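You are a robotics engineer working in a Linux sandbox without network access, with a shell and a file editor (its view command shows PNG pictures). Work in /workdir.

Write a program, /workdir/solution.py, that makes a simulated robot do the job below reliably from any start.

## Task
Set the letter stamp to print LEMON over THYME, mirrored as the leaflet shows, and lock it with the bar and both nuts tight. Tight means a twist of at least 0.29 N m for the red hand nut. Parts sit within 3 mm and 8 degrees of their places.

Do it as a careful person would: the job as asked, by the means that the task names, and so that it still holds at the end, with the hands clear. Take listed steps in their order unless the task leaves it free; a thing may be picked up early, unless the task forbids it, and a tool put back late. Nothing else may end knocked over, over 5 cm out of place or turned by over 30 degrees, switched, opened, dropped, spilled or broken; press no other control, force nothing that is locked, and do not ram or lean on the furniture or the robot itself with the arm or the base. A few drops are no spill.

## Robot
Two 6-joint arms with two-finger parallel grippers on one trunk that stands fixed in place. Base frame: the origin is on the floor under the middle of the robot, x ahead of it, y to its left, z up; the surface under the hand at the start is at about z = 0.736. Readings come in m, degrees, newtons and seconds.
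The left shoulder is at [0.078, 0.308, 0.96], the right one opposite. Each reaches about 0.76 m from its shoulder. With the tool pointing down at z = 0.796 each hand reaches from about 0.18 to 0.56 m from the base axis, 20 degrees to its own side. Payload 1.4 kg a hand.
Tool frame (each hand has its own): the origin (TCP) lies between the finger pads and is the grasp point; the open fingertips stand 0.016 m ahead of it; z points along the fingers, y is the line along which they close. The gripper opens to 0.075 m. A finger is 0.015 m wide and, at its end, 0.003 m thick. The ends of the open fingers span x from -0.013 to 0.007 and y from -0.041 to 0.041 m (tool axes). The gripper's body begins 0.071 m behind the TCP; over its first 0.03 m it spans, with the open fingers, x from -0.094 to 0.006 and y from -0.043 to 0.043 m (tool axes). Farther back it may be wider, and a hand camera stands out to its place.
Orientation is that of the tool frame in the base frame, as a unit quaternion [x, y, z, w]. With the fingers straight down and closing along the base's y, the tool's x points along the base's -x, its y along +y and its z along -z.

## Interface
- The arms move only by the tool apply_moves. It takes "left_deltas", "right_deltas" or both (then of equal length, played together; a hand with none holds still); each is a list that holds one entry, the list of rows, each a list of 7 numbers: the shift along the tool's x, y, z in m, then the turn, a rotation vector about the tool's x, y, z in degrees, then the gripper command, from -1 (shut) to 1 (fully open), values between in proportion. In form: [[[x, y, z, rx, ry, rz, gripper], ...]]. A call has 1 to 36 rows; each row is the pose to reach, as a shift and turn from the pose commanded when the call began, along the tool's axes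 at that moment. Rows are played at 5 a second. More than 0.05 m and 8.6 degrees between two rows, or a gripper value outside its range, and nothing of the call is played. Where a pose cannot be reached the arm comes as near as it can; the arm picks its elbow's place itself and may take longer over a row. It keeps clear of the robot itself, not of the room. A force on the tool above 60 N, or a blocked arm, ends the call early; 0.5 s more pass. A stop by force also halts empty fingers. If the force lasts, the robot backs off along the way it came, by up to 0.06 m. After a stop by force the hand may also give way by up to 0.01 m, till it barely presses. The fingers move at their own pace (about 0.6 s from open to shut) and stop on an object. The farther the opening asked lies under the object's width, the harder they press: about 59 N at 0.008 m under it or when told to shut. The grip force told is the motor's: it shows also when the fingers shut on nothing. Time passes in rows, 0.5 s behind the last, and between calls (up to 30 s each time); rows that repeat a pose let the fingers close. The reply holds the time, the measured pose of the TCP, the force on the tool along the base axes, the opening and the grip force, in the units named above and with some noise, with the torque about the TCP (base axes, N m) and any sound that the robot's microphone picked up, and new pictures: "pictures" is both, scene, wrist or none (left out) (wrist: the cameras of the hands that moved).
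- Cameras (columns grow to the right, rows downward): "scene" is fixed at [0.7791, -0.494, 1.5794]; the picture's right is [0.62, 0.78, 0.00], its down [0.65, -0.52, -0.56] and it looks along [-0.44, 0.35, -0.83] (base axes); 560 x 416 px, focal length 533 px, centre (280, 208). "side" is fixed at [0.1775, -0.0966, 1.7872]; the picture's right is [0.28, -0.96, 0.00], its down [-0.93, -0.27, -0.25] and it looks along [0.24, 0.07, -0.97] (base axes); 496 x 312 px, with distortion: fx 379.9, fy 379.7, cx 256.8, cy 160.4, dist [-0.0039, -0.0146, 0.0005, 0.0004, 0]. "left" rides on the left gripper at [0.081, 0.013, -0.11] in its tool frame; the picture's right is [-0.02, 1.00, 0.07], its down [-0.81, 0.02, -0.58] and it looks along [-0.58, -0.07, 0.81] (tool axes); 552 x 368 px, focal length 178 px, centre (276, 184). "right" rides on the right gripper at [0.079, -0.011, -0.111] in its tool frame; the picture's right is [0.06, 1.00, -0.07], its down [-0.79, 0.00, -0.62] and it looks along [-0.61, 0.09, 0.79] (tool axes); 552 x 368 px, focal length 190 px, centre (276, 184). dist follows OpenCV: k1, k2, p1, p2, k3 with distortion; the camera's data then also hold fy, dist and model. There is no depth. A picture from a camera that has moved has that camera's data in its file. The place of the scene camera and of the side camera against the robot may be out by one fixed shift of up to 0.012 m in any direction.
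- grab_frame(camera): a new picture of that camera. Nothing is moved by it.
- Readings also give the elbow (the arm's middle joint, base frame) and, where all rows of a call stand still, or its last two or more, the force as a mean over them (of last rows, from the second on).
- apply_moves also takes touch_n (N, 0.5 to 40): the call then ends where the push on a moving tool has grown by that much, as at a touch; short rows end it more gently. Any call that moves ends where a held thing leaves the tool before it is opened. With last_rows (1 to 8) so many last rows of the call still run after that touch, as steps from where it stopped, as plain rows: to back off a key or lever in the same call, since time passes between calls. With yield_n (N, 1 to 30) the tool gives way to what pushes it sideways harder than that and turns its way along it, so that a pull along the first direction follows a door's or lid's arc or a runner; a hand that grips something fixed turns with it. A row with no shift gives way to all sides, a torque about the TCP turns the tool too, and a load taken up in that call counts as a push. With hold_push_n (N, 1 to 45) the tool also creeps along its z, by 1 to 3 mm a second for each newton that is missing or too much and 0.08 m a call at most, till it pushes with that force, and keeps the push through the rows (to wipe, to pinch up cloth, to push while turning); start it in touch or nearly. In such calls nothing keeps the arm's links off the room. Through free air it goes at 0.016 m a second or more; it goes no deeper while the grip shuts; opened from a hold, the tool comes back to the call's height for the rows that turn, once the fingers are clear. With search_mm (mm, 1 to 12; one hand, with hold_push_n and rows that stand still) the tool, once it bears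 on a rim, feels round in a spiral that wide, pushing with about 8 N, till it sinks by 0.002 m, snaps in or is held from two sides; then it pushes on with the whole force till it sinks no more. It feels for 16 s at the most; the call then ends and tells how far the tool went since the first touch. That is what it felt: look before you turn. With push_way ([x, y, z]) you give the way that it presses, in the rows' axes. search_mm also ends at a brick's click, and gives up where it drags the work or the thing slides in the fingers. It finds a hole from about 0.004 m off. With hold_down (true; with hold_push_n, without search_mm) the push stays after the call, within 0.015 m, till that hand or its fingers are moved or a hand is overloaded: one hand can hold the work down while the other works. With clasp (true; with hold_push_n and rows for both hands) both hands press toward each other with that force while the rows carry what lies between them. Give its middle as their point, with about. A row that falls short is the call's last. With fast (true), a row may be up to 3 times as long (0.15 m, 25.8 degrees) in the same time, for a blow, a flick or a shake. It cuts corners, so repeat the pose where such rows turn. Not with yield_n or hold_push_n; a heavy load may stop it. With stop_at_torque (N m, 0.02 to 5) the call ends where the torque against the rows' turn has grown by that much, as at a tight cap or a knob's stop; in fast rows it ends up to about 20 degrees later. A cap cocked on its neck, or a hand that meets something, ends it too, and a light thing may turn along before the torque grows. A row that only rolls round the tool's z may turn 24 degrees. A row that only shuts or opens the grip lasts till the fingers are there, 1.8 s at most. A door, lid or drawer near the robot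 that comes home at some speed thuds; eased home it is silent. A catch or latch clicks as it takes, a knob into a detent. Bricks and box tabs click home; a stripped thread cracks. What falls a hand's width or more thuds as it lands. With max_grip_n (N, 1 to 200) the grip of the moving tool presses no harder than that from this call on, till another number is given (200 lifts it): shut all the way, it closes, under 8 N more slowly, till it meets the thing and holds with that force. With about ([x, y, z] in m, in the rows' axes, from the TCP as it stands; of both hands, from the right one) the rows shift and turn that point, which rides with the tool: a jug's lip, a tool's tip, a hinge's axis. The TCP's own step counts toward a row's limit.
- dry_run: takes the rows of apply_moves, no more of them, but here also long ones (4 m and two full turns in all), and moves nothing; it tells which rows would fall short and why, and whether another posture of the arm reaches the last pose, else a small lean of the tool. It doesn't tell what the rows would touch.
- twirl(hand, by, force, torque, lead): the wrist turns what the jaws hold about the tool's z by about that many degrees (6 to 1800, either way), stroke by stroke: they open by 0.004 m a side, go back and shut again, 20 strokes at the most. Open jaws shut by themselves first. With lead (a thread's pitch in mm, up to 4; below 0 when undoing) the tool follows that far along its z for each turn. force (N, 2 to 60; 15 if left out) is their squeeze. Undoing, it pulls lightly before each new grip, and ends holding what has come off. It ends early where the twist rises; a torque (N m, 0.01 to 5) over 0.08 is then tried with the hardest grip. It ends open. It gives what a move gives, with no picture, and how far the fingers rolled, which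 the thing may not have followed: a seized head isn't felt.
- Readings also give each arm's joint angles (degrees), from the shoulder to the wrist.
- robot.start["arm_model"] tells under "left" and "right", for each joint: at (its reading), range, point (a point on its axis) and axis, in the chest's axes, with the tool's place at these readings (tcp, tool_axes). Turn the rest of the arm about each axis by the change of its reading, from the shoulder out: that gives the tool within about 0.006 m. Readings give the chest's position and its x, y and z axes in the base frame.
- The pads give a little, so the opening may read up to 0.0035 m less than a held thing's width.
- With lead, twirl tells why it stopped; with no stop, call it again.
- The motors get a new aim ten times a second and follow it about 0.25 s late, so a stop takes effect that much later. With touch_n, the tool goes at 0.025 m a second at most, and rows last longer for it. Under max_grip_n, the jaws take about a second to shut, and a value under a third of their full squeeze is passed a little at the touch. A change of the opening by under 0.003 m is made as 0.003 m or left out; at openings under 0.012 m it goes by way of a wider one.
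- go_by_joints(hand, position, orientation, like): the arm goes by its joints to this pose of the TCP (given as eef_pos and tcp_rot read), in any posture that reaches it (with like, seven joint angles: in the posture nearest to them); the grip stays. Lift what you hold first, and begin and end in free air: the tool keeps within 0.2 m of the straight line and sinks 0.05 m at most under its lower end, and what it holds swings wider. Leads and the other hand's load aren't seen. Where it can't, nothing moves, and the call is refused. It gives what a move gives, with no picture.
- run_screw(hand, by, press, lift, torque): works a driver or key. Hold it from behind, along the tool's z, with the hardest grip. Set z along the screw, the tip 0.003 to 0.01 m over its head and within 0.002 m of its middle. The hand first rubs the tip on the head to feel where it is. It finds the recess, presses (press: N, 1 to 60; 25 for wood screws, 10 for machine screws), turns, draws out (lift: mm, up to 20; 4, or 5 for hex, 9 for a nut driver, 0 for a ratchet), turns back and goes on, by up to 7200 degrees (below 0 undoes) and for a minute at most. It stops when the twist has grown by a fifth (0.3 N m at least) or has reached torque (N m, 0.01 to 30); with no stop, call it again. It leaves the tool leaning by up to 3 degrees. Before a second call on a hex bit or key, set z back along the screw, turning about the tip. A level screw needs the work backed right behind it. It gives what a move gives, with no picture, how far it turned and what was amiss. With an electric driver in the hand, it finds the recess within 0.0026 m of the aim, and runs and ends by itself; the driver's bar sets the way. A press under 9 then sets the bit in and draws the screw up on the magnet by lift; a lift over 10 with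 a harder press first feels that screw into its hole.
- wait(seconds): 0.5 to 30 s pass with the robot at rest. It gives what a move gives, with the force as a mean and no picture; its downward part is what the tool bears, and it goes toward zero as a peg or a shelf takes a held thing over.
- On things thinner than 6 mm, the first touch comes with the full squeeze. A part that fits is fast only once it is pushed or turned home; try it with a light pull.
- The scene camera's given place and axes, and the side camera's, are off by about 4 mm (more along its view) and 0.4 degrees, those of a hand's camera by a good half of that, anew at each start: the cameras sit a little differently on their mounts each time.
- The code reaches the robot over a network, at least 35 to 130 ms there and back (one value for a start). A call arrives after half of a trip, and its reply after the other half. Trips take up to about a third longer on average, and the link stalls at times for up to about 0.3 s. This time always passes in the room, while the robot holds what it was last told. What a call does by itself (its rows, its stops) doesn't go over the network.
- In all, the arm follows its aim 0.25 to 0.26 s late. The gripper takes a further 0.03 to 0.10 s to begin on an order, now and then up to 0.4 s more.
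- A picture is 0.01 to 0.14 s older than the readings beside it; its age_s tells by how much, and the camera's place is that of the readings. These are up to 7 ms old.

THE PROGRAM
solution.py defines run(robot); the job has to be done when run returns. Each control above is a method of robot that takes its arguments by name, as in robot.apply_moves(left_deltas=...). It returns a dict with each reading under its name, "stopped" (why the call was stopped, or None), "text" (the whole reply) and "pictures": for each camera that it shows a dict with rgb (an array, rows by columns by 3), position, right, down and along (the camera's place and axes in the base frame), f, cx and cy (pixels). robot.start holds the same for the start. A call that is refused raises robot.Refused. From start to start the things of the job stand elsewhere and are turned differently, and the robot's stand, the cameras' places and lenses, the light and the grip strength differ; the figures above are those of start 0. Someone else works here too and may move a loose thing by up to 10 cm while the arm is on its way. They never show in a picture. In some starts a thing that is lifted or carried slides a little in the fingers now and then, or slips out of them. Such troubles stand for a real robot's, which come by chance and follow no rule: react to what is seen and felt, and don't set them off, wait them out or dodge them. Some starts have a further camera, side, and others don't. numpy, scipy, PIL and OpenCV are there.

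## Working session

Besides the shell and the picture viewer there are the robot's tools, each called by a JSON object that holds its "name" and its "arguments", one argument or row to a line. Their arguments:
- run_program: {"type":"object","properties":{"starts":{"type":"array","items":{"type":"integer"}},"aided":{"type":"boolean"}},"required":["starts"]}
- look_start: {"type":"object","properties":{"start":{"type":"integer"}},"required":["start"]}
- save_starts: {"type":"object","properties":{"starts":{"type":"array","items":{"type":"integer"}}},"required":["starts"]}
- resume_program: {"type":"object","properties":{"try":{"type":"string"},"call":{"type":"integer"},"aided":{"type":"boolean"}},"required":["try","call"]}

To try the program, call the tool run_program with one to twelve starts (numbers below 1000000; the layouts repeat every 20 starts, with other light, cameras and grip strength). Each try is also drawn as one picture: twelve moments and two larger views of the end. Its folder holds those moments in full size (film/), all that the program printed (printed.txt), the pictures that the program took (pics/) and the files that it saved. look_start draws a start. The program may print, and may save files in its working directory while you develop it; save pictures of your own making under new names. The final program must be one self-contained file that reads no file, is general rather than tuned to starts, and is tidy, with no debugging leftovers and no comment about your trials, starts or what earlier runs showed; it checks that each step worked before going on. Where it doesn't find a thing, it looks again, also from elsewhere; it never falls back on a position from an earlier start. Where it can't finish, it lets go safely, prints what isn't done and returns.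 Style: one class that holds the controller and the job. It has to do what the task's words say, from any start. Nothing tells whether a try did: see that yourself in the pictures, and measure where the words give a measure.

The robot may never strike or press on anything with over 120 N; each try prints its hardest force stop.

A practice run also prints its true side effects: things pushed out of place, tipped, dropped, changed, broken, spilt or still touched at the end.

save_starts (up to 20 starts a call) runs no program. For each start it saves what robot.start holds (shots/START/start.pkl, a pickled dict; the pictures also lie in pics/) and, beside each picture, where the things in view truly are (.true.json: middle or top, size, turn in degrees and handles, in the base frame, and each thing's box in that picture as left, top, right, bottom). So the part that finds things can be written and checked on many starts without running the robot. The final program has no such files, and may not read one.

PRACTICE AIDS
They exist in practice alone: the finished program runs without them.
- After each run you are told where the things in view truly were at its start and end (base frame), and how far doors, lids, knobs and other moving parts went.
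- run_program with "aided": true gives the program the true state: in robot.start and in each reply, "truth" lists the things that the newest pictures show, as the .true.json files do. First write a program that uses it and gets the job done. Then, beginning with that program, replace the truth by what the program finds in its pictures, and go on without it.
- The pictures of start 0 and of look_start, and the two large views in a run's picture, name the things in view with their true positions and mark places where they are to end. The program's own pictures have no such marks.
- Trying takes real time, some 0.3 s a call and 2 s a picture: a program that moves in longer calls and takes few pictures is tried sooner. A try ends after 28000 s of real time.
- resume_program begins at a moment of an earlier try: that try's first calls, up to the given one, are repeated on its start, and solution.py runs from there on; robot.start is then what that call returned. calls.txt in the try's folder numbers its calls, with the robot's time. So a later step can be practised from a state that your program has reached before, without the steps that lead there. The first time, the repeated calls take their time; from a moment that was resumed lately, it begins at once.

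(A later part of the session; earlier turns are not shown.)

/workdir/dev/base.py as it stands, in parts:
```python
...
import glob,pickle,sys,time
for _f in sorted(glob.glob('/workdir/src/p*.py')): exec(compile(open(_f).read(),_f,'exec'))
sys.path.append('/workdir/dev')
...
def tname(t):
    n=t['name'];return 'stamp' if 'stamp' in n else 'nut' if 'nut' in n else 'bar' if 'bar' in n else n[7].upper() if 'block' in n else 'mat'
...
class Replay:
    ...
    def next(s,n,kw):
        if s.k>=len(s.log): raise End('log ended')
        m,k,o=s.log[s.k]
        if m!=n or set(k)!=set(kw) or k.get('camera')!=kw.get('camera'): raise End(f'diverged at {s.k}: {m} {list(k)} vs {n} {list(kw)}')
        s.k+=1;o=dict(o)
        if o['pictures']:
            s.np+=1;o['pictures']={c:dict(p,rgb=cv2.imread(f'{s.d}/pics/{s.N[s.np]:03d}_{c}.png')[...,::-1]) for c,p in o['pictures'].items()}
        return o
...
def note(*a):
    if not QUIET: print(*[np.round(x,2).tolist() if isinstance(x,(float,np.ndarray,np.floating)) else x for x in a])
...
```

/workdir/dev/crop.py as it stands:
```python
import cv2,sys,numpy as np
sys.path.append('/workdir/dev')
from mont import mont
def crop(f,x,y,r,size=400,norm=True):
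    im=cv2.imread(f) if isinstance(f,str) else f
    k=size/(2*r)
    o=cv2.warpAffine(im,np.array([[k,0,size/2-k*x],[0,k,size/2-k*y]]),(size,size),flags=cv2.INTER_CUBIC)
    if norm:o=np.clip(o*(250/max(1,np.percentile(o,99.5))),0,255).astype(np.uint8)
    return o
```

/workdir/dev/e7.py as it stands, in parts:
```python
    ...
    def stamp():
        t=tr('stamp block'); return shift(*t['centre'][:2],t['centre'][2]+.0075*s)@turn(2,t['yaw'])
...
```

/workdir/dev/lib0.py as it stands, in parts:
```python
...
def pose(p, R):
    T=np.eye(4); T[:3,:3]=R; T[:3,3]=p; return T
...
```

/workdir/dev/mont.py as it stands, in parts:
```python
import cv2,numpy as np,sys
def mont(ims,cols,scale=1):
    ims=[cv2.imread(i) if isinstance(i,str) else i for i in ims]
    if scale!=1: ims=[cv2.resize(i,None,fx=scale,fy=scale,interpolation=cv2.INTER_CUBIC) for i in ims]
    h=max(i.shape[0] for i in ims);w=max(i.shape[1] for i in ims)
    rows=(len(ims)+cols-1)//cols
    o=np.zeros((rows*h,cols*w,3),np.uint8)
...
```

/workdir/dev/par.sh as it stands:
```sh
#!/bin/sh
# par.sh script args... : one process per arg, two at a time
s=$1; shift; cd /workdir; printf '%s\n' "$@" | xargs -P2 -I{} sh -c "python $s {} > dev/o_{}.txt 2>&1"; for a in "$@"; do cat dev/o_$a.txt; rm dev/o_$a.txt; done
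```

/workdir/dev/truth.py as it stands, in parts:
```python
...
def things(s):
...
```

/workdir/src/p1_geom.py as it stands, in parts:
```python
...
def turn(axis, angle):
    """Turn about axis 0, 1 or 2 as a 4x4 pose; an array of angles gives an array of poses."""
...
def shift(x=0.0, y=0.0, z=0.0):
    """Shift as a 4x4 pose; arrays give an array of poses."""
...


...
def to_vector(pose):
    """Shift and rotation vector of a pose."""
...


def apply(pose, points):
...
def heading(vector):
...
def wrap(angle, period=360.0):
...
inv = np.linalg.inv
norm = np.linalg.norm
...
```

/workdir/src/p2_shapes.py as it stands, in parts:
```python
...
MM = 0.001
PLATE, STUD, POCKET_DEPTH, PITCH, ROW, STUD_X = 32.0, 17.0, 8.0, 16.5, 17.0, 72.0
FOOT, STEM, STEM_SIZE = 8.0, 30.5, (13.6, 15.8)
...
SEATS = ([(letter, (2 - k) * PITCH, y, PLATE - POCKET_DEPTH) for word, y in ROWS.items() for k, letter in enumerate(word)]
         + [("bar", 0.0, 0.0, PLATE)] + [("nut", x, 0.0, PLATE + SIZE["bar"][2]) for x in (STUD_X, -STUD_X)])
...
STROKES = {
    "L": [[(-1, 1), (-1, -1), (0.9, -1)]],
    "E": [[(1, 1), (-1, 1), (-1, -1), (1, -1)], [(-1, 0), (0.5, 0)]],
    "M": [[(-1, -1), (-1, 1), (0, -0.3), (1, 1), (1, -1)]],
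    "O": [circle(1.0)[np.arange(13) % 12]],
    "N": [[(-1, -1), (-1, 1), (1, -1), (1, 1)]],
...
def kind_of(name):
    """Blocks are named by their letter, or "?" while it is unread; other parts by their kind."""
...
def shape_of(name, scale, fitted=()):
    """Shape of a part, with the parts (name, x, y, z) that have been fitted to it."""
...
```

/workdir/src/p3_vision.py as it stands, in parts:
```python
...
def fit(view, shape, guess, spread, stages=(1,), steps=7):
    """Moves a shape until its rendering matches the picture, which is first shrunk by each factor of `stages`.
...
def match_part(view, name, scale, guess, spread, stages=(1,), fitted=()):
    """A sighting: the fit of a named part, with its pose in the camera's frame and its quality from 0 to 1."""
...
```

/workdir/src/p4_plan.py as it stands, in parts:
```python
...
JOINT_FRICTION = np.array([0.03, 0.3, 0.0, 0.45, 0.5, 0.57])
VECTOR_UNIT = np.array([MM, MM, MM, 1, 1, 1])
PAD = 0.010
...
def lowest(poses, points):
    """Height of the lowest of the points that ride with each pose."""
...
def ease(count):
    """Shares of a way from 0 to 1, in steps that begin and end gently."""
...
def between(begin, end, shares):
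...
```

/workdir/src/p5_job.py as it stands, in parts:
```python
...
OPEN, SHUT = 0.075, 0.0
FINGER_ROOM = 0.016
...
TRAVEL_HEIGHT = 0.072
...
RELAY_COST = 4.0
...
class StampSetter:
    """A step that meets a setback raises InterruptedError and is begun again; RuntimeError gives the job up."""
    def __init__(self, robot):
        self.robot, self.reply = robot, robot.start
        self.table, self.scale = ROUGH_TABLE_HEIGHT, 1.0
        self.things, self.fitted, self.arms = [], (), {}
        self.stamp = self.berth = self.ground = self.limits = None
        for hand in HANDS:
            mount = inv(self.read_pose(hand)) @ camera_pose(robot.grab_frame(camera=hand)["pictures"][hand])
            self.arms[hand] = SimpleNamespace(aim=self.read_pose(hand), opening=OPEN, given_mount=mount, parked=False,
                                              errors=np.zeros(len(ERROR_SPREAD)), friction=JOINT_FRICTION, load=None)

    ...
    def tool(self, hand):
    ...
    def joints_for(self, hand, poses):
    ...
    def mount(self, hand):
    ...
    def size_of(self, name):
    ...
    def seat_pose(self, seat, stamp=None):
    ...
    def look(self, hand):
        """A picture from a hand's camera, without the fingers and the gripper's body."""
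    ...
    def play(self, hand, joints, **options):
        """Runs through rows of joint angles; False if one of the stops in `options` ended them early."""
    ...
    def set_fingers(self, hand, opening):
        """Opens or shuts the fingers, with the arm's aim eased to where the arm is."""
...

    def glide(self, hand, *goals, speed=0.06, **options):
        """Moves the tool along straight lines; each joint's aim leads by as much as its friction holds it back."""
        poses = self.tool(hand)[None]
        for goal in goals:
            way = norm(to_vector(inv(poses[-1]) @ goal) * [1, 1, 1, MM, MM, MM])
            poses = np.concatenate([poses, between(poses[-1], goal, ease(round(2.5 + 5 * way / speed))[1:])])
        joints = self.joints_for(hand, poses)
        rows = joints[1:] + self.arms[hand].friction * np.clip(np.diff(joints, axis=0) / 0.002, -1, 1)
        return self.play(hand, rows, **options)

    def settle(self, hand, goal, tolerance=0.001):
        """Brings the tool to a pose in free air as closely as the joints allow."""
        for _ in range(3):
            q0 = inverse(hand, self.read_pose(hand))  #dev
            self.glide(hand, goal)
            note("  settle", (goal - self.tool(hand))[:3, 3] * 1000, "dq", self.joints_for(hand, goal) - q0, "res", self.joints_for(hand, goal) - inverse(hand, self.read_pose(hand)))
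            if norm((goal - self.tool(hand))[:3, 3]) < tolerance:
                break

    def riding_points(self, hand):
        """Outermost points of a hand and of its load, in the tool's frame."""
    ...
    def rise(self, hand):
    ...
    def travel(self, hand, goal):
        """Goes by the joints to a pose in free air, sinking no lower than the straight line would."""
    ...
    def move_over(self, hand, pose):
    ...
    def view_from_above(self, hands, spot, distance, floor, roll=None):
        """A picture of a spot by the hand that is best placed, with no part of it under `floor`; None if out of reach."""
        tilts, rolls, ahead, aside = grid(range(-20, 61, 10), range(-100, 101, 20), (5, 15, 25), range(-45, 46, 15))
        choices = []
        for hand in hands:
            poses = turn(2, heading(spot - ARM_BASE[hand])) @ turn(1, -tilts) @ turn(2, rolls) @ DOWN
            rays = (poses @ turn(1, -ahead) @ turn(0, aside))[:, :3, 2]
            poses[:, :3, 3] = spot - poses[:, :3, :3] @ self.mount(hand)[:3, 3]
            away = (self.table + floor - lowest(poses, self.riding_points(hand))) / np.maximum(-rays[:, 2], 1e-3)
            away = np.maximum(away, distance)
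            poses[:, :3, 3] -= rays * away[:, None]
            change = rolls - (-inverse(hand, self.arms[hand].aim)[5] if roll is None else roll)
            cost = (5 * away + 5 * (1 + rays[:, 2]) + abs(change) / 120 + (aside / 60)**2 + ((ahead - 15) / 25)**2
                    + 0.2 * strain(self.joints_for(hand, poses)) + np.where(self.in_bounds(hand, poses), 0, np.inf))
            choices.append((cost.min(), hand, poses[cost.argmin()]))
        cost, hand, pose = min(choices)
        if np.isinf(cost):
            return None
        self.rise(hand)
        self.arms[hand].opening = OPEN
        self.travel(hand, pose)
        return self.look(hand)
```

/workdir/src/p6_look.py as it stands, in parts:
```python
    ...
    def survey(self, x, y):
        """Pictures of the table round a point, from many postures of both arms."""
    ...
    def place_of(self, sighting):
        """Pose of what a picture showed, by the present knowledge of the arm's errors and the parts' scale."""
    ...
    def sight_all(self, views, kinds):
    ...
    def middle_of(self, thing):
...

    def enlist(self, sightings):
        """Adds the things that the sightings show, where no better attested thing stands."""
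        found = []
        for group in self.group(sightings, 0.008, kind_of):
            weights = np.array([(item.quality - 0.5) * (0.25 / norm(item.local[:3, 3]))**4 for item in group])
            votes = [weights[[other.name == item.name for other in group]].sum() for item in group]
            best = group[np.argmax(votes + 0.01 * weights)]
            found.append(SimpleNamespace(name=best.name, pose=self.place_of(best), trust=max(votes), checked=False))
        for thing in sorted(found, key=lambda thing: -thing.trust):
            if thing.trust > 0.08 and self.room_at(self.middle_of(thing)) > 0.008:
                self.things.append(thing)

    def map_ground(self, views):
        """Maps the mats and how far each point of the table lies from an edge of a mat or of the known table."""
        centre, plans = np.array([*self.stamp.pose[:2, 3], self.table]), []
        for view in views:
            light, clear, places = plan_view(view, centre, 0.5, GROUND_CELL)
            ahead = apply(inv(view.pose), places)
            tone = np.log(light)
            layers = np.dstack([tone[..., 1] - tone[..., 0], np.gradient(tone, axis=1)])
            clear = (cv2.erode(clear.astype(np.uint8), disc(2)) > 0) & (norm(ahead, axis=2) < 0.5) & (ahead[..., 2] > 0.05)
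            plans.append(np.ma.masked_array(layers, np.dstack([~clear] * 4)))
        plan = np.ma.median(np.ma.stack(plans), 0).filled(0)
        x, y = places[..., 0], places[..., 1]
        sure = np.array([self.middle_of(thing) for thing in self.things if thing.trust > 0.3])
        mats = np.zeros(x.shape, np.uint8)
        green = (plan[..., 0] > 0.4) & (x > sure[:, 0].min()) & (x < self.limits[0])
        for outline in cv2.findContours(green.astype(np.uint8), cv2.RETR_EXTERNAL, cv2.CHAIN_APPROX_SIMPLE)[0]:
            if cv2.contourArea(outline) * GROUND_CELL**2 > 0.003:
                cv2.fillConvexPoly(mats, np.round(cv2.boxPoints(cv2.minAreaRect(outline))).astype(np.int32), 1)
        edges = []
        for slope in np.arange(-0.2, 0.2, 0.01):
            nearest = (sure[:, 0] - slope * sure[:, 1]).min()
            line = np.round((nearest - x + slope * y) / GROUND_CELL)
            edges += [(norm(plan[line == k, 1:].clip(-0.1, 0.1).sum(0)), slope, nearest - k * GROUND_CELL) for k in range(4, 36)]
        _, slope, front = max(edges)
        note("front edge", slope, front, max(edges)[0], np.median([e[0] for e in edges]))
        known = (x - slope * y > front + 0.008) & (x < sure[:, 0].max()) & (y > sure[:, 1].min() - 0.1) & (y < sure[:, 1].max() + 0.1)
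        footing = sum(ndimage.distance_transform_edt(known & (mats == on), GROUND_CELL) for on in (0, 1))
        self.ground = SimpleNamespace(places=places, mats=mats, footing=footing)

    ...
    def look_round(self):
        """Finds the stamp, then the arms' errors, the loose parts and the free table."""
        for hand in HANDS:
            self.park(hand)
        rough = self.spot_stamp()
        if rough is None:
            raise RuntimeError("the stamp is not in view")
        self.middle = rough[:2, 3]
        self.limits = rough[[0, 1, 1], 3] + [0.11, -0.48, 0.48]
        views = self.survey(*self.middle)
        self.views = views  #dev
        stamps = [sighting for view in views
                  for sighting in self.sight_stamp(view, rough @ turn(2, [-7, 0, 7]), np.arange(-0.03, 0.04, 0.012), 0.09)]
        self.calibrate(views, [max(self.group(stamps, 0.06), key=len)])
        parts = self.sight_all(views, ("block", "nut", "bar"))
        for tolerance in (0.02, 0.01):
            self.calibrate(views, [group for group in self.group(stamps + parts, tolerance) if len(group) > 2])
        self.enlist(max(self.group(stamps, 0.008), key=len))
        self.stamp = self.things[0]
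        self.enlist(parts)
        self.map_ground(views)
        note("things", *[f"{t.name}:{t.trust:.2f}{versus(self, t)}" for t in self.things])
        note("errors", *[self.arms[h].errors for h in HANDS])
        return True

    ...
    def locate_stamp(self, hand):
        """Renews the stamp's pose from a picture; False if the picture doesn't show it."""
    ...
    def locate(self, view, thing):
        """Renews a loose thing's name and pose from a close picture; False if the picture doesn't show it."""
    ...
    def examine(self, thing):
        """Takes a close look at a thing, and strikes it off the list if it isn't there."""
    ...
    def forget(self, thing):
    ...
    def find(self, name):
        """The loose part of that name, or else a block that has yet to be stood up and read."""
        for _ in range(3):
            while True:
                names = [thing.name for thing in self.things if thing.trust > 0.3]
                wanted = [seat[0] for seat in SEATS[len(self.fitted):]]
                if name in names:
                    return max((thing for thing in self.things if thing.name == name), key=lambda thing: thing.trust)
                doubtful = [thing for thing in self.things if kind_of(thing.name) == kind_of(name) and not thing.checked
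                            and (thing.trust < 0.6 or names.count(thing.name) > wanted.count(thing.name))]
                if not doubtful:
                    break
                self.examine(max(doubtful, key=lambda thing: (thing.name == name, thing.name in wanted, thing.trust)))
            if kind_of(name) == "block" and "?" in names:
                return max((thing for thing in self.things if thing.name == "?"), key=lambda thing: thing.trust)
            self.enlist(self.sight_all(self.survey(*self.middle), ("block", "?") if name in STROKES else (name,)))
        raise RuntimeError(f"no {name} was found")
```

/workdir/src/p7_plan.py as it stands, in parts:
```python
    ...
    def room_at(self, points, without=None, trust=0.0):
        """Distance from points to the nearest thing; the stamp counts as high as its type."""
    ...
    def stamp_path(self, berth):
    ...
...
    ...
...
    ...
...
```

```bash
        take = takes.min(0)
        choices = [((take + fits).min() if direct else np.inf, (take + fits).argmin(), None)]
        if choices[0][0] > take.min() + fits.min() + RELAY_COST:
            spots, spot_costs = self.resting_places(thing)
            rests = efforts(spots) + spot_costs[:, None]
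            retakes = np.min([rests] + [efforts(spots @ other) + spot_costs[:, None] for other in turns[1:]], 0)
            onward = fits
            for _ in range(3):
                relays = RELAY_COST + rests + np.minimum((retakes + onward).min(1, keepdims=True), 50)
                onward = np.minimum(fits, relays.min(0, initial=np.inf))
            total = take + relays
            which, ways = np.unravel_index(np.argsort(total, axis=None)[:300], total.shape)
            costs = total[which, ways] + self.crowding(spots[which] @ grips.poses[ways % len(grips.poses)], opening, thing)
            choices += zip(costs, ways, spots[which])
        cost, way, spot = min(choices, key=lambda choice: choice[0])
        if np.isinf(cost):
            raise RuntimeError(f"the {thing.name} is out of reach")
        hand, k = divmod(way, len(grips.poses))
        thing.pose = thing.pose @ turns[takes[:, way].argmin()]
        note("plan", thing.name, HANDS[hand], "cost", cost, "take", take[way], "grip", k, "tilt", np.degrees(np.arccos(-(thing.pose @ grips.poses[k])[2, 2].clip(-1, 1))), "direct" if spot is None else spot[:2, 3])
        return SimpleNamespace(hand=HANDS[hand], grip=grips.poses[k], width=grips.widths[k], spot=spot)

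    def workload(self, stamps):
        """Cost of the rest of the job for each pose of the stamp; a part on the far side has to be handed over."""
        cost = np.zeros(len(stamps))
        for seat in SEATS[len(self.fitted):]:
            places = [thing.pose[:3, 3] for thing in self.things if thing.name == seat[0]] or [self.stamp.pose[:3, 3]]
            cost += np.min([self.fitting_effort(hand, seat, stamps).min(1)
                            + 0.5 * RELAY_COST * np.mean(norm((places - ARM_BASE[hand])[:, :2], axis=1) > 0.55) for hand in HANDS], 0)
        return cost

    def in_the_way(self, berth):
        return [thing for thing in self.things if thing is not self.stamp and self.room_by_path(
            apply(thing.pose, box_points(*self.corners_of(thing.name)[[4, 1]], 0.03)), berth).min() < 0.012]

    def choose_berth(self):
        """The best place for the stamp, and the hand and grip that carry it there."""
        grips = grips_of("stamp", self.scale)
        length, width, _ = self.size_of("stamp")
        spots = self.ground.places[::4, ::4][(self.ground.footing * (1 - self.ground.mats))[::4, ::4] > width / 2]
        berths = (shift(*spots.T)[:, None] @ turn(2, np.arange(0, 360, 10))).reshape(-1, 4, 4)
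        rim = carry_points(berths, box_points((-length / 2, -width / 2, 0), (length / 2, width / 2, 0), 0.02))
        footing = self.ground_at(self.ground.footing * (1 - self.ground.mats), rim).min(1)
        berths, footing = berths[footing > 0.006], footing[footing > 0.006]
        work = self.workload(berths) + (np.maximum(0.025 - footing, 0) / 0.008)**2
        best = np.argsort(work)[:400]
        best = best[np.isfinite(work[best])]
        choices = []
        for _ in range(1 if self.fitted else 2):
            self.stamp.pose = self.stamp.pose @ turn(2, 0 if self.fitted else 180)
            start = self.stamp.pose
            choices.append((self.workload(start[None])[0] - RELAY_COST, start, start, None, 0))
            clearing = np.array([0.7 * RELAY_COST * len(self.in_the_way(berth)) for berth in berths[best]])
            way = norm(to_vector(inv(start) @ berths[best]) * [8, 8, 8, 0, 0, 0.02], axis=1)
            for hand in HANDS:
                take = (self.effort(hand, start @ grips.poses) + grips.carrying
                        + self.crowding(start @ grips.poses, 0.025, self.stamp))
                cost = (work[best] + clearing + way)[:, None] + take + self.effort(hand, berths[best][:, None] @ grips.poses)
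                if cost.size:
                    which, k = np.unravel_index(cost.argmin(), cost.shape)
                    choices.append((cost.min(), start, berths[best][which], hand, k))
        cost, self.stamp.pose, self.berth, hand, k = min(choices, key=lambda choice: choice[0])
        note("berth", cost, "work", self.workload(self.berth[None]), self.berth[:2, 3], heading(self.berth[:, 0]), "from", self.stamp.pose[:2, 3], heading(self.stamp.pose[:, 0]), hand, k, [t.name for t in self.in_the_way(self.berth)])
        if np.isinf(cost):
            raise RuntimeError("the stamp can't be brought within reach")
        return SimpleNamespace(hand=hand, grip=grips.poses[k], width=grips.widths[k], spot=self.berth)
EOF
python - <<'EOF'
p='/workdir/src/p4_plan.py';s=open(p).read()
s=s.replace("def gripper_points(opening, camera):","def gripper_points(opening):").replace("box_points(camera - 0.015, camera + 0.015, 0.02)]","\n             box_points((0.067, -0.027, -0.125), (0.097, 0.027, -0.095), 0.02)]").replace("0.02), \n","0.02),\n")
open(p,'w').write(s)
p='/workdir/dev/base.py';s=open(p).read()
s+="def versus(*a): return ''\n"
open(p,'w').write(s)
EOF
cat >> dev/rec.py <<'EOF'
def tname(t):
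    n=t['name'];return 'stamp' if 'stamp' in n else 'nut' if 'nut' in n else 'bar' if 'bar' in n else n[7].upper() if 'block' in n else 'mat'
def versus(J,th,back=None):
    c=J.middle_of(th);L=[l[2]['truth'] for l in _R.log if l[2].get('truth') and l[2]['pictures']];T=sum(L[-1:] if th.checked else L,[])
    T=[t for t in T if tname(t)!='mat']
    if not T: return ''
    t=min(T,key=lambda t:norm(c[:2]-t['centre'][:2]));e=(c-t['centre'])*1000
    if norm(e[:2])>25: return '(FALSE)'
    return '('+('' if tname(t)==th.name else '!'+tname(t)+' ')+f"{e[0]:.0f},{e[1]:.0f},{e[2]:.0f};{wrap(heading(th.pose[:,0])-t['yaw'],SYMMETRY.get(th.name,360)):.0f}"+(f";T{t['tilt']}" if t['tilt'] else '')+')'
EOF
cat > dev/x_survey.py <<'EOF'


def run(robot):
    J=StampSetter(robot);J.look_round()
    _pk.dump({k:v for k,v in vars(J).items() if k not in('robot','reply','views')},open('state.pkl','wb'))
EOF
sh dev/mk.sh dev/x_survey.py; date
```

```text
1224 solution.py
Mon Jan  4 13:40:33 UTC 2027
```

{"name": "run_program", "arguments": {
  "starts": [17,14],
  "aided": true
}}

```text
start 17: the program ran to its end; ended at 74 s after 65 calls; force stops 0; side effects: none; picture: runs/015_start17/film.png
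truly, at the start (base frame, m): letter stamp block middle [0.647, -0.188, 0.775], turned -64.0 degrees; letter l block middle [0.528, -0.13, 0.767], turned -138.0 degrees; letter e block middle [0.435, -0.451, 0.767], turned 17.0 degrees; letter m block middle [0.455, -0.14, 0.767], turned -65.0 degrees; letter o block middle [0.554, -0.165, 0.767], turned -152.0 degrees; letter n block middle [0.524, -0.279, 0.767], turned 160.0 degrees; letter t block middle [0.472, 0.04, 0.767], turned -39.0 degrees; letter h block middle [0.57, 0.057, 0.771], turned 44.0 degrees; letter y block middle [0.556, -0.33, 0.767], turned -69.0 degrees; letter m block middle [0.476, -0.101, 0.767], turned -131.0 degrees; letter e block middle [0.49, -0.03, 0.767], turned -145.0 degrees; brass lock bar middle [0.503, -0.248, 0.754], turned -91.0 degrees; red hand nut middle [0.744, -0.217, 0.756], turned 73.0 degrees; red hand nut middle [0.47, -0.397, 0.756], turned -107.0 degrees; letter a block middle [0.598, 0.027, 0.771], turned -91.0 degrees; short type mat middle [0.627, -0.439, 0.752], turned -92.0 degrees
truly, at the end (base frame, m): letter stamp block middle [0.647, -0.188, 0.775], turned -64.0 degrees; letter l block middle [0.528, -0.13, 0.767], turned -138.0 degrees; letter e block middle [0.435, -0.451, 0.767], turned 17.0 degrees; letter m block middle [0.455, -0.14, 0.767], turned -65.0 degrees; letter o block middle [0.554, -0.165, 0.767], turned -152.0 degrees; letter n block middle [0.524, -0.279, 0.767], turned 160.0 degrees; letter t block middle [0.472, 0.04, 0.767], turned -39.0 degrees; letter h block middle [0.57, 0.057, 0.771], turned 44.0 degrees; letter y block middle [0.556, -0.33, 0.767], turned -69.0 degrees; letter m block middle [0.476, -0.101, 0.767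], turned -131.0 degrees; letter e block middle [0.49, -0.03, 0.767], turned -145.0 degrees; brass lock bar middle [0.503, -0.248, 0.754], turned -91.0 degrees; red hand nut middle [0.744, -0.217, 0.756], turned 73.0 degrees; red hand nut middle [0.47, -0.397, 0.756], turned -107.0 degrees; short type mat middle [0.627, -0.439, 0.752], turned -92.0 degrees; letter a block middle [0.598, 0.027, 0.771], turned -91.0 degrees

start 14: the program ran to its end; ended at 73 s after 65 calls; force stops 0; side effects: none; picture: runs/015_start14/film.png
truly, at the start (base frame, m): letter stamp block middle [0.549, -0.13, 0.759], turned -162.0 degrees; letter l block middle [0.657, 0.257, 0.742], turned 34.0 degrees; letter e block middle [0.397, -0.046, 0.751], turned -103.0 degrees; letter m block middle [0.332, -0.021, 0.751], turned 55.0 degrees; letter o block middle [0.503, 0.027, 0.751], turned -62.0 degrees; letter n block middle [0.361, -0.255, 0.751], turned 147.0 degrees; letter t block middle [0.444, 0.191, 0.751], turned 85.0 degrees; letter h block middle [0.37, 0.148, 0.751], turned 18.0 degrees; letter y block middle [0.428, 0.001, 0.751], turned 90.0 degrees; letter m block middle [0.381, -0.349, 0.751], turned 99.0 degrees; letter e block middle [0.447, -0.268, 0.751], turned 86.0 degrees; brass lock bar middle [0.428, -0.163, 0.739], turned -77.0 degrees; red hand nut middle [0.433, 0.054, 0.742], turned 138.0 degrees; red hand nut middle [0.377, -0.172, 0.742], turned -95.0 degrees; short type mat middle [0.558, -0.346, 0.738], turned -87.0 degrees
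truly, at the end (base frame, m): letter stamp block middle [0.549, -0.13, 0.759], turned -162.0 degrees; letter l block middle [0.657, 0.257, 0.742], turned 34.0 degrees; letter e block middle [0.397, -0.046, 0.751], turned -103.0 degrees; letter m block middle [0.332, -0.021, 0.751], turned 55.0 degrees; letter o block middle [0.503, 0.027, 0.751], turned -62.0 degrees; letter n block middle [0.361, -0.255, 0.751], turned 147.0 degrees; letter t block middle [0.444, 0.191, 0.751], turned 85.0 degrees; letter h block middle [0.37, 0.148, 0.751], turned 18.0 degrees; letter y block middle [0.428, 0.001, 0.751], turned 90.0 degrees; letter m block middle [0.381, -0.349, 0.751], turned 99.0 degrees; letter e block middle [0.447, -0.268, 0.751], turned 86.0 degrees; brass lock bar middle [0.428, -0.163, 0.739], turned -77.0 degrees; red hand nut middle [0.433, 0.054, 0.742], turned 138.0 degrees; red hand nut middle [0.377, -0.172, 0.742], turned -95.0 degrees; short type mat middle [0.558, -0.346, 0.738], turned -87.0 degrees; letter stamp leaflet middle [0.791, -0.05, 0.859], turned -92.0 degrees
```

```bash
cd /workdir; cat runs/015_*/notes.txt
```

```text
[8 p6 4s] spot 2.98
[65 p34 72s] calib 18 737.62 93.79
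[65 p34 72s] calib 105 746.36 93.32
[65 p34 72s] calib 99 746.36 93.32
[65 p34 72s] front edge -0.05 0.29 38.97999954223633 1.559999942779541
[65 p34 72s] things stamp:2.80(-8,-3,2;-0) bar:2.37(-7,-1,13;1) nut:2.00(-8,-4,12;0) T:1.68(-6,-3,13;0) M:1.68(-6,-2,16;1) E:1.59(-8,-2,7;-0) Y:1.49(-6,-5,14;-0) nut:1.33(-7,-1,11;-0) A:1.30(-5,-3,7;-1) M:1.10(-7,-1,16;1) E:1.07(-6,-1,10;0) N:0.70(-8,-3,6;-0) H:0.69(-8,-3,6;1) O:0.67(-7,-5,12;-1) L:0.26(FALSE) L:0.17(FALSE) L:0.17(FALSE) E:0.17(!A -7,23,9;-11) E:0.13(FALSE) L:0.12(FALSE) L:0.11(FALSE) L:0.10(FALSE) L:0.09(FALSE) L:0.09(FALSE) L:0.09(!bar 17,-3,23;-82) L:0.08(!Y 8,23,11;-129)
[65 p34 72s] errors [0.19, -1.17, 0.61, 0.84, 1.87, 1.83, -0.18, -1.65, -0.19, 0.29, -1.48, 2.48, -0.64, -0.13, 0.25, 0.23] [-0.17, -1.76, 1.25, 1.04, 0.32, 0.72, -0.5, -1.51, -0.89, -0.41, -3.1, -0.21, -1.08, 0.21, -0.2, -0.05]
[65 p34 72s] cpu 39.02
[8 p6 4s] spot 3.18
[65 p34 74s] calib 13 738.81 104.73
[65 p34 74s] calib 93 742.36 104.08
[65 p34 74s] calib 92 742.34 104.09
[65 p34 74s] front edge 0.0 0.4 37.59000015258789 1.7599999904632568
[65 p34 74s] things stamp:2.96(8,20,-16;2) bar:2.29(8,15,-7;2) L:1.68(FALSE) Y:1.51(10,15,-7;0) M:1.39(4,15,-4;2) nut:1.36(12,13,-7;2) O:1.27(FALSE) nut:1.23(FALSE) M:1.23(4,17,-5;1) N:1.21(9,16,-8;1) T:1.20(4,21,-8;3) A:1.10(1,22,-8;1) E:0.82(7,21,-9;1) H:0.61(-1,20,-12;3) R:0.37(FALSE) E:0.20(11,10,-13;3) L:0.17(FALSE) T:0.14(-15,-18,-10;-85) E:0.13(FALSE) T:0.09(!Y -19,-6,-11;-86)
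[65 p34 74s] errors [3.0, 1.26, -0.33, 4.22, 1.3, 0.12, 0.74, -0.98, -0.1, -0.56, 0.82, -1.9, -2.16, 0.06, 0.07, 0.02] [1.69, 0.09, 0.54, -2.72, -0.08, 2.14, -0.45, -1.26, 0.66, -0.2, -2.22, -1.83, -2.24, 0.22, 0.03, 0.09]
[65 p34 74s] cpu 41.21
```

```bash
cd /workdir && cat > src/p8_do.py <<'EOF'

    # ------------------------------------------------------------ picking up and putting down

    def touch_down(self, hand, pose, reach=0.005):
        """Lowers the tool past the pose at which it should touch; gives how far above that pose it came to rest."""
        for depth in (reach, 2 * reach, 3 * reach):
            self.glide(hand, shift(z=-depth) @ pose, speed=0.025)
            height = (self.tool(hand) - pose)[2, 3]
            note("  touch", height * 1000, self.reply[hand + "_ft_force"])
            if height > 0.002 - depth:
                break
        return height

    def check_load(self, hand):
        """Finds in a picture how the load sits between the fingers."""
        view, load = self.look(hand), self.arms[hand].load
        view.pose = self.mount(hand)
        matches = []
        for swing in (0, -14, 14, -28, 28):
            guess = shift(z=PAD) @ turn(1, swing) @ shift(z=-PAD) @ load.held
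            matches.append(match_part(view, load.name, self.scale, guess, [3, 2, 2.5, 0.5, 5, 1], (2, 1)))
            if matches[-1].score > 0.6:
                break
        best = max(matches, key=lambda match: match.score)
        note("  load", [round(m.score, 2) for m in matches], to_vector(shift(z=-PAD) @ best.pose @ inv(load.held) @ shift(z=PAD)) / VECTOR_UNIT)
        snap(best, "load")  #dev
        if best.score > 0.3:
            load.held = best.pose

    def pick(self, thing, plan):
        hand, arm, planned = plan.hand, self.arms[plan.hand], SimpleNamespace(**vars(thing))
        self.rise(hand)
        arm.opening = OPEN
        self.move_over(hand, thing.pose @ plan.grip)
        for height in (0.025, 0.005 if lowest(thing.pose @ plan.grip, self.riding_points(hand)) < self.table + 0.012 else 0):
            if thing is self.stamp:
                self.require_stamp(hand)
            elif not self.locate(self.look(hand), thing):
                self.examine(thing)
                raise InterruptedError("a part was not in its place")
            moved = to_vector(inv(planned.pose) @ thing.pose)
            if thing.name != planned.name or norm(moved[:3]) > 0.015 or norm(moved[3:]) > 15:
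                raise InterruptedError("a part was not as expected")
            arm.opening = plan.width + FINGER_ROOM
            goal = shift(z=height) @ thing.pose @ plan.grip
            self.settle(hand, goal, 0.0015 + height / 5)
        if height:
            goal = shift(z=self.touch_down(hand, shift(z=-0.007) @ goal) - 0.007) @ goal
            self.glide(hand, shift(z=0.0035 if thing.name == "nut" else 0.0015) @ goal)
        self.set_fingers(hand, SHUT)
        thing.held, thing.width = inv(self.tool(hand)) @ thing.pose, plan.width
        thing.held[1, 3] = inv(plan.grip)[1, 3]
        note("  grip", self.reply[hand + "_opening"] * 1000, plan.width * 1000, self.reply[hand + "_grasp_force"])
        if not -0.004 < self.reply[hand + "_opening"] - plan.width < 0.0025:
            self.set_fingers(hand, plan.width + FINGER_ROOM)
            raise InterruptedError("the grip missed")
        arm.load = thing
        if thing is not self.stamp:
            self.rise(hand)
            self.check_load(hand)

    def release(self, hand, room=FINGER_ROOM):
        arm = self.arms[hand]
        load, arm.load = arm.load, None
        load.pose = self.tool(hand) @ load.held
        self.set_fingers(hand, load.width + room)
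        self.rise(hand)
        self.set_fingers(hand, OPEN)

    def set_down(self, hand, spot):
        load = self.arms[hand].load
        self.move_over(hand, spot @ inv(load.held))
        self.check_load(hand)
        self.settle(hand, shift(z=0.007) @ spot @ inv(load.held), 0.003)
        self.touch_down(hand, spot @ inv(load.held))
        self.release(hand)
        if not self.locate(self.look(hand), load):
            self.examine(load)

    def require_stamp(self, hand):
        """Makes sure that the stamp is still about where it was."""
        before = self.stamp.pose
        if not self.locate_stamp(hand):
            view = self.view_from_above([hand], before[:3, 3], 0.28, TRAVEL_HEIGHT)
            if not (view and self.locate_stamp(hand)):
                raise RuntimeError("the stamp is not in view")
        elif norm((self.stamp.pose - before)[:3, 3]) < 0.015:
            return
        raise InterruptedError("the stamp was not in its place")

    def arrange_stamp(self):
        """One step toward a stamp within good reach: clears a part away or carries the stamp; True once it is there."""
        plan = self.choose_berth()
        if plan.hand is None:
            return True
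        for thing in self.in_the_way(plan.spot)[:1]:
            relay = self.plan(thing, next(seat for seat in SEATS if kind_of(seat[0]) == kind_of(thing.name)), direct=False)
            self.pick(thing, relay)
            self.set_down(relay.hand, relay.spot)
            return False
        self.pick(self.stamp, plan)
        path = self.stamp_path(plan.spot) @ inv(self.stamp.held)
        self.glide(plan.hand, *shift(z=0.018) @ path[::4], speed=0.05)
        self.touch_down(plan.hand, path[-1])
        self.release(plan.hand)
        self.require_stamp(plan.hand)
        return self.workload(self.stamp.pose[None])[0] < self.workload(plan.spot[None])[0] + 3 * RELAY_COST

    # ------------------------------------------------------------ fitting the parts

    def line_up(self, hand, seat, offsets):
        """Brings the load through poses above its seat, with a new look at the stamp from each."""
        load = self.arms[hand].load
        for offset in offsets:
            self.require_stamp(hand)
            self.settle(hand, self.seat_pose(seat) @ offset @ inv(load.held), 0.001 if offset is offsets[-1] else 0.004)

    def load_offset(self, hand, seat):
        """Shift and turn of the load from its seat."""
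        return to_vector(inv(self.seat_pose(seat)) @ self.tool(hand) @ self.arms[hand].load.held)

    def insert_block(self, hand, seat, side):
        """Dips one corner of the tilted block into the pocket, pushes it into the pocket's corner and rights it there."""
        length, width, _ = self.size_of("?")
        corner = np.array([-length / 2, side * width / 2, 0])

        def tilted(across, along, height, share=1.0):
            place = corner + np.multiply([across, -side * along, POCKET_DEPTH * self.scale + height], MM)
            return shift(*place) @ turn(0, -side * 8 * share) @ turn(1, -12 * share) @ shift(*-corner)

        self.line_up(hand, seat, [tilted(-3, 2.5, 28), tilted(0, 2.5, 12), tilted(1.7, 2.5, 4)])
        pocket, grip = self.seat_pose(seat), inv(self.arms[hand].load.held)
        for steps in ([(1.7, 2.5, -4)], [(-5, -5, -5)], [(-5, -5, -7, 0.0), (0, 0, -12, 0.0)]):
            self.glide(hand, *(pocket @ tilted(*step) @ grip for step in steps), speed=0.02)
            note("  insert", self.load_offset(hand, seat) / VECTOR_UNIT, self.reply[hand + "_ft_force"])
        return self.load_offset(hand, seat)[2] < 0.0035

    def wiggle_down(self, hand, seat, top, depth):
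        """Presses the load lightly on what lies `top` above its seat and circles ever wider, until it is lower than `depth`."""
        place, grip = self.seat_pose(seat), inv(self.arms[hand].load.held)
        place = place @ turn(2, self.load_offset(hand, seat)[5] if seat[0] == "nut" else 0)
        self.glide(hand, place @ shift(z=top - 0.004) @ grip, speed=0.02)
        for radius in np.repeat([0, 0.002, 0.003, 0.0045], 2):
            offset = self.load_offset(hand, seat)
            note("  wiggle", radius * 1000, offset / VECTOR_UNIT, self.reply[hand + "_ft_force"])
            if offset[2] < depth:
                return True
            angles = np.linspace(0, 2 * np.pi, 11)
            poses = place @ shift(radius * np.cos(angles), radius * np.sin(angles), offset[2] - 0.003) @ grip
            self.follow(hand, poses if radius else poses[:3])
        return False

    def lay_bar(self, hand, seat):
        top = (STEM - POCKET_DEPTH) * self.scale * MM
        self.line_up(hand, seat, [shift(z=top + 0.012), shift(z=top + 0.005)])
        if not self.wiggle_down(hand, seat, top, (STUD - 5) * self.scale * MM):
            return False
        return self.touch_down(hand, self.seat_pose(seat) @ inv(self.arms[hand].load.held)) < 0.004

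    def fit_part(self, seat):
        """One step toward a fitted part: brings it nearer or fits it; True once it is in its seat."""
        self.berth = self.stamp.pose
        thing = self.find(seat[0])
        plan = self.plan(thing, seat, direct=thing.name == seat[0])
        self.pick(thing, plan)
        hand = plan.hand
        if plan.spot is not None:
            self.set_down(hand, plan.spot)
            return False
        for side in np.sign(seat[2]) * np.array([1, -1, 1, -1]):
            self.move_over(hand, self.seat_pose(seat) @ inv(thing.held))
            self.check_load(hand)
            if self.lay_bar(hand, seat) if seat[0] == "bar" else self.insert_block(hand, seat, side):
                break
        else:
            raise InterruptedError("a part did not go in")
        self.release(hand, 0.007)
        self.forget(thing)
        self.fitted += (seat,)
        self.require_stamp(hand)
        note("FITTED", seat, seated(self, seat))
        return True

    # ------------------------------------------------------------ the job

    def recover(self):
        """Frees both hands after a setback."""
        for hand, arm in self.arms.items():
            if arm.load and self.reply[hand + "_opening"] < 0.4 * arm.load.width:
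                raise RuntimeError("dropped")
            elif arm.load:
                raise RuntimeError("held")
            self.rise(hand)

    def persist(self, step, *arguments, tries=8):
        for _ in range(tries):
            try:
                keep(self)  #dev
                if step(*arguments):
                    return
            except InterruptedError as setback:
                note("SETBACK", setback)
                self.recover()
        raise RuntimeError("too many setbacks")

    def work(self):
        if not restore(self):  #dev
            self.persist(self.look_round)
        if not self.fitted:  #dev
            self.persist(self.arrange_stamp, tries=16)
        for seat in SEATS[len(self.fitted):11]:
            self.persist(self.fit_part, seat)
        keep(self)  #dev


def run(robot):
    StampSetter(robot).work()
EOF
python - <<'EOF'
p='/workdir/src/p5_job.py';s=open(p).read()
a=s.index('    def glide');b=s.index('    def settle')
s=s[:a]+'''    def follow(self, hand, poses, **options):
        """Moves the tool through poses; each joint's aim leads by as much as its friction holds it back."""
        joints = self.joints_for(hand, np.concatenate([[self.tool(hand)], poses]))
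        return self.play(hand, joints[1:] + JOINT_FRICTION * np.clip(np.diff(joints, axis=0) / 0.002, -1, 1), **options)

    def glide(self, hand, *goals, speed=0.06):
        """Moves the tool along straight lines."""
        lines = []
        for begin, end in zip((self.tool(hand), *goals), goals):
            way = norm(to_vector(inv(begin) @ end) * [1, 1, 1, MM, MM, MM])
            lines.append(between(begin, end, ease(round(2.5 + 5 * way / speed))[1:]))
        self.follow(hand, np.concatenate(lines))

'''+s[b:]
s=s.replace(" friction=JOINT_FRICTION,","")
s=s.replace("""        self.arms[hand].opening = OPEN
        self.travel(hand, pose)""","""        self.arms[hand].opening = SHUT if self.arms[hand].load else OPEN
        self.travel(hand, pose)""")
open(p,'w').write(s)
p='/workdir/src/p6_look.py';s=open(p).read()
a=s.index('    def enlist');b=s.index('    def map_ground')
s=s[:a]+'''    def is_attested(self, views, thing):
        """Whether most of the nearest pictures that should show a thing do so."""
        middle, scores = self.middle_of(thing), []
        for view in sorted(views, key=lambda view: norm(view.pose[:3, 3] - middle)):
            if len(scores) < 4:
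                match = fit(view, shape_of(thing.name, self.scale), thing.pose, (3, 3, 3, 1, 1, 5))
                scores += [match.score] * bool(match.seen > 0.95)
        note("attest", thing.name, thing.trust, np.array(scores), versus(self, thing))
        return sum(score > 0.45 for score in scores) > len(scores) / 2

    def enlist(self, views, sightings):
        """Adds the things that the sightings show, where no better attested thing stands."""
        found = []
        for group in self.group(sightings, 0.008, kind_of):
            weights = np.array([(item.quality - 0.5) * (0.25 / norm(item.local[:3, 3]))**4 for item in group])
            votes = [weights[[other.name == item.name for other in group]].sum() for item in group]
            best = group[np.argmax(votes + 0.01 * weights)]
            found.append(SimpleNamespace(name=best.name, pose=self.place_of(best), trust=max(votes), checked=False))
        for thing in sorted(found, key=lambda thing: -thing.trust):
            if thing.trust > 0.05 and self.room_at(self.middle_of(thing)) > 0.008:
                if thing.trust > 0.6 or self.is_attested(views, thing):
                    self.things.append(thing)

'''+s[b:]
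s=s.replace("self.enlist(max(","self.enlist(views, max(").replace("self.enlist(parts)","self.enlist(views, parts)")
s=s.replace('''            self.enlist(self.sight_all(self.survey(*self.middle), ("block", "?") if name in STROKES else (name,)))''','''            views = self.survey(*self.middle)
            self.enlist(views, self.sight_all(views, ("block", "?") if name in STROKES else (name,)))''')
s=s.replace('''        self.map_ground(views)''','''        if sum(kind_of(thing.name) == "block" for thing in self.things) < 12:
            self.enlist(views, self.sight_all(views, "?"))
        self.map_ground(views)''')
open(p,'w').write(s)
EOF
cat >> dev/base.py <<'EOF'
def keep(*a): pass
def snap(*a): pass
def restore(*a): return False
def seated(*a): return ''
EOF
cat >> dev/rec.py <<'EOF'
_snaps=[]
def snap(m,tag):
    if hasattr(m,'debug'):
        _snaps.append((len(_R.log)-1,f'{tag} {m.name} {m.score:.2f}',m.debug[0].astype(np.float16),m.debug[1].astype(np.float16)));_pk.dump(_snaps[-1],open('snaps.pkl','ab'))
def keep(J):
    note('keep');_pk.dump((len(_R.log)-1,{k:v for k,v in vars(J).items() if k not in('robot','reply','views')}),open('states.pkl','ab'))
    open('notes.txt','w').write('\n'.join(_notes)+'\n')
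def restore(J):
    if '_STATE' not in globals(): return False
    import base64;vars(J).update(_pk.loads(_zl.decompress(base64.b64decode(_STATE))));return True
def seated(J,seat):
    T=[l[2]['truth'] for l in _R.log if l[2].get('truth')][-1:];T=sum(T,[]);S=[t for t in T if tname(t)=='stamp']
    if not S: return ''
    s=S[0];y=heading(J.stamp.pose[:,0]);P=shift(*s['centre'][:2],s['foot_top_z'][0])@turn(2,y+wrap(s['yaw']-y,180))@shift(*np.multiply(seat[1:],s['size'][0]/180))
    C=[(apply(inv(P),[*t['centre'][:2],t['foot_top_z'][0]])*1000,wrap(t['yaw']-heading(P[:,0])),t['tilt']) for t in T if tname(t)==seat[0]]
    if not C: return 'unseen'
    e,y,t=min(C,key=lambda c:norm(c[0]));return f'true {e.round(1).tolist()} yaw {y:.0f} tilt {t}'
EOF
cat > dev/t10.py <<'EOF'
exec(open('/workdir/dev/base.py').read())
d=sys.argv[1];R=Replay(d);J=StampSetter(R)
T=[t for n,kw,o in R.log for t in o.get('truth',[]) if tname(t)!='mat']
def versus(J,th):
    st=[t for t in T if tname(t)=='stamp'][0];P=J.things[0].pose if J.things else th.pose;y=heading(P[:,0])
    c=apply(shift(*st['centre'][:2],st['foot_top_z'][0])@turn(2,wrap(st['yaw']-y,180))@shift(*-P[:3,3]),J.middle_of(th))
    t=min(T,key=lambda t:norm(c[:2]-t['centre'][:2]));e=(c-t['centre'])*1000
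    return '(FALSE)' if norm(e[:2])>14 else f"({tname(t)} {norm(e[:2]):.0f},{e[2]:.0f})"
try: J.look_round()
except End as e: print(e)
pickle.dump({k:v for k,v in vars(J).items() if k not in('robot',)},open(f'dev/st_{d.split("start")[1]}.pkl','wb'));print('cpu',time.process_time())
EOF
sh dev/par.sh dev/t10.py 015_start14 015_start17 | cut -c1-600
```

```text
Traceback (most recent call last):
  File "/workdir/dev/t10.py", line 1, in <module>
    exec(open('/workdir/dev/base.py').read())
    ~~~~^^^^^^^^^^^^^^^^^^^^^^^^^^^^^^^^^^^^^
  File "<string>", line 3, in <module>
  File "/workdir/src/p6_look.py", line 4
    def spot_stamp(self):
IndentationError: unexpected indent
Traceback (most recent call last):
  File "/workdir/dev/t10.py", line 1, in <module>
    exec(open('/workdir/dev/base.py').read())
    ~~~~^^^^^^^^^^^^^^^^^^^^^^^^^^^^^^^^^^^^^
  File "<string>", line 3, in <module>
  File "/workdir/src/p6_look.py", line 4
    def spot_stamp(self):
IndentationError: unexpected indent
```

```bash
cd /workdir && python - <<'EOF'
p='dev/base.py';s=open(p).read()
s=s.replace("for _f in sorted(glob.glob('/workdir/src/p*.py')): exec(compile(open(_f).read(),_f,'exec'))","_s=''.join(open(_f).read() for _f in sorted(glob.glob('/workdir/src/p*.py')));open('/tmp/all.py','w').write(_s);exec(compile(_s,'/tmp/all.py','exec'))")
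open(p,'w').write(s)
EOF
sh dev/par.sh dev/t10.py 015_start14 015_start17 | cut -c1-600
```

```text
spot 2.98
calib 18 737.62 93.79
calib 105 746.36 93.32
calib 99 746.36 93.32
attest L 0.26 [0.0, 0.88, 0.0, 0.0] (FALSE)
attest L 0.17 [0.69, 0.64, 0.44, 0.6] (FALSE)
attest L 0.17 [0.58, 0.66, 0.53, 0.0] (FALSE)
attest E 0.17 [0.0, 0.0, 0.77, 0.3] (FALSE)
attest E 0.13 [0.0, 0.86, 0.51, 0.58] (FALSE)
attest L 0.12 [0.0, 0.0, 0.59, 0.03] (FALSE)
attest L 0.11 [0.0, 0.0, 0.0, 0.0] (FALSE)
attest L 0.1 [0.04, 0.42, 0.76, 0.43] (FALSE)
attest L 0.09 [0.0, 0.0, 0.0, 0.6] (FALSE)
attest L 0.09 [0.0, 0.0, 0.0, 0.0] (FALSE)
attest L 0.09 [0.0, 0.29, 0.71, 0.69] (FALSE)
attest L 0.08 [0.0, 0.0, 0.0, 0.0] (FALSE)
attest E 0.08 [0.66, 0.03, 0.73, 0.0] (FALSE)
attest nut 0.08 [0.75, 0.1, 0.13, 0.26] (FALSE)
attest T 0.07 [0.0, 0.72, 0.0, 0.16] (FALSE)
attest L 0.07 [0.0, 0.0, 0.0, 0.0] (FALSE)
attest A 0.07 [0.0, 0.0, 0.67, 0.0] (FALSE)
attest E 0.06 [0.0, 0.52, 0.58, 0.37] (FALSE)
attest A 0.06 [0.55, 0.57, 0.28, 0.52] (R 2,0)
attest T 0.06 [0.26, 0.77, 0.0, 0.59] (FALSE)
attest L 0.06 [0.0, 0.0, 0.0, 0.0] (FALSE)
attest T 0.06 [0.01, 0.0, 0.0, 0.36] (FALSE)
attest T 0.05 [0.0, 0.0, 0.0, 0.0] (FALSE)
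front edge -0.05 0.29 38.97999954223633 1.559999942779541
things stamp:2.80(stamp 0,-8) bar:2.37(bar 2,2) nut:2.00(nut 1,2) T:1.68(T 1,2) M:1.68(M 1,6) E:1.59(E 1,-3) Y:1.49(Y 3,3) nut:1.33(nut 2,1) A:1.30(A 1,-3) M:1.10(M 3,6) E:1.07(E 2,-1) N:0.70(N 1,-4) H:0.69(H 2,-5) O:0.67(O 2,2) L:0.17(FALSE) L:0.17(FALSE) E:0.13(FALSE) A:0.06(R 2,0)
errors [0.19, -1.17, 0.61, 0.84, 1.87, 1.83, -0.18, -1.65, -0.19, 0.29, -1.48, 2.48, -0.64, -0.13, 0.25, 0.23] [-0.17, -1.76, 1.25, 1.04, 0.32, 0.72, -0.5, -1.51, -0.89, -0.41, -3.1, -0.21, -1.08, 0.21, -0.2, -0.05]
cpu 39.390424729
spot 3.18
calib 13 738.81 104.73
calib 93 742.36 104.08
calib 92 742.34 104.09
attest R 0.37 [0.03, 0.75, 0.79, 0.01] (R 9,-4)
attest L 0.3 [0.87, 0.04, 0.43, 0.83] (FALSE)
attest E 0.2 [0.72, 0.71, 0.5, 0.41] (E 7,-5)
attest L 0.17 [0.0, 0.0, 0.0, 0.0] (FALSE)
attest T 0.14 [0.0, 0.0, 0.0, 0.0] (FALSE)
attest E 0.13 [0.0, 0.0, 0.0, 0.0] (FALSE)
attest T 0.1 [0.15, 0.0, 0.27, 0.0] (FALSE)
attest T 0.09 [0.0, 0.0, 0.15, 0.0] (FALSE)
attest L 0.08 [0.76, 0.24, 0.0, 0.07] (FALSE)
attest T 0.07 [0.0, 0.0, 0.0, 0.0] (FALSE)
attest L 0.07 [0.63, 0.24, 0.51, 0.23] (FALSE)
attest T 0.05 [0.83, 0.0, 0.97, 0.0] (FALSE)
attest ? 0.41 [0.81, 0.42, 0.0, 0.78] (FALSE)
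attest ? 0.33 [0.75, 0.17, 0.47, 0.13] (FALSE)
attest ? 0.28 [0.0, 0.0, 0.78, 0.0] (FALSE)
attest ? 0.25 [0.0, 0.0, 0.73, 0.15] (FALSE)
attest ? 0.16 [0.91, 0.79, 0.67, 0.63] (FALSE)
attest ? 0.15 [0.0, 0.0, 0.0, 0.83] (FALSE)
attest ? 0.11 [0.5, 0.52, 0.76, 0.32] (FALSE)
attest ? 0.1 [0.07, 0.25, 0.0, 0.3] (FALSE)
attest ? 0.1 [0.0, 0.61, 0.44, 0.73] (FALSE)
attest ? 0.08 [0.26, 0.16, 0.0, 0.31] (FALSE)
attest ? 0.08 [0.5, 0.59, 0.52, 0.81] (FALSE)
attest ? 0.07 [0.0, 0.0, 0.0, 0.55] (FALSE)
attest ? 0.07 [0.0, 0.0, 0.0, 0.84] (FALSE)
front edge 0.0 0.4 37.59000015258789 1.7599999904632568
things stamp:2.96(stamp 0,-8) bar:2.29(bar 2,1) L:1.68(L 9,-4) Y:1.51(Y 3,1) M:1.39(M 2,3) nut:1.36(nut 4,0) O:1.27(O 9,2) nut:1.23(nut 1,3) M:1.23(M 3,2) N:1.21(N 2,-1) T:1.20(T 8,-1) A:1.10(A 3,-1) E:0.82(E 8,-2) H:0.61(H 3,-4) E:0.20(E 7,-5) ?:0.16(FALSE) ?:0.11(FALSE) ?:0.08(FALSE)
errors [3.0, 1.26, -0.33, 4.22, 1.3, 0.12, 0.74, -0.98, -0.1, -0.56, 0.82, -1.9, -2.16, 0.06, 0.07, 0.02] [1.69, 0.09, 0.54, -2.72, -0.08, 2.14, -0.45, -1.26, 0.66, -0.2, -2.22, -1.83, -2.24, 0.22, 0.03, 0.09]
cpu 70.78950452
```

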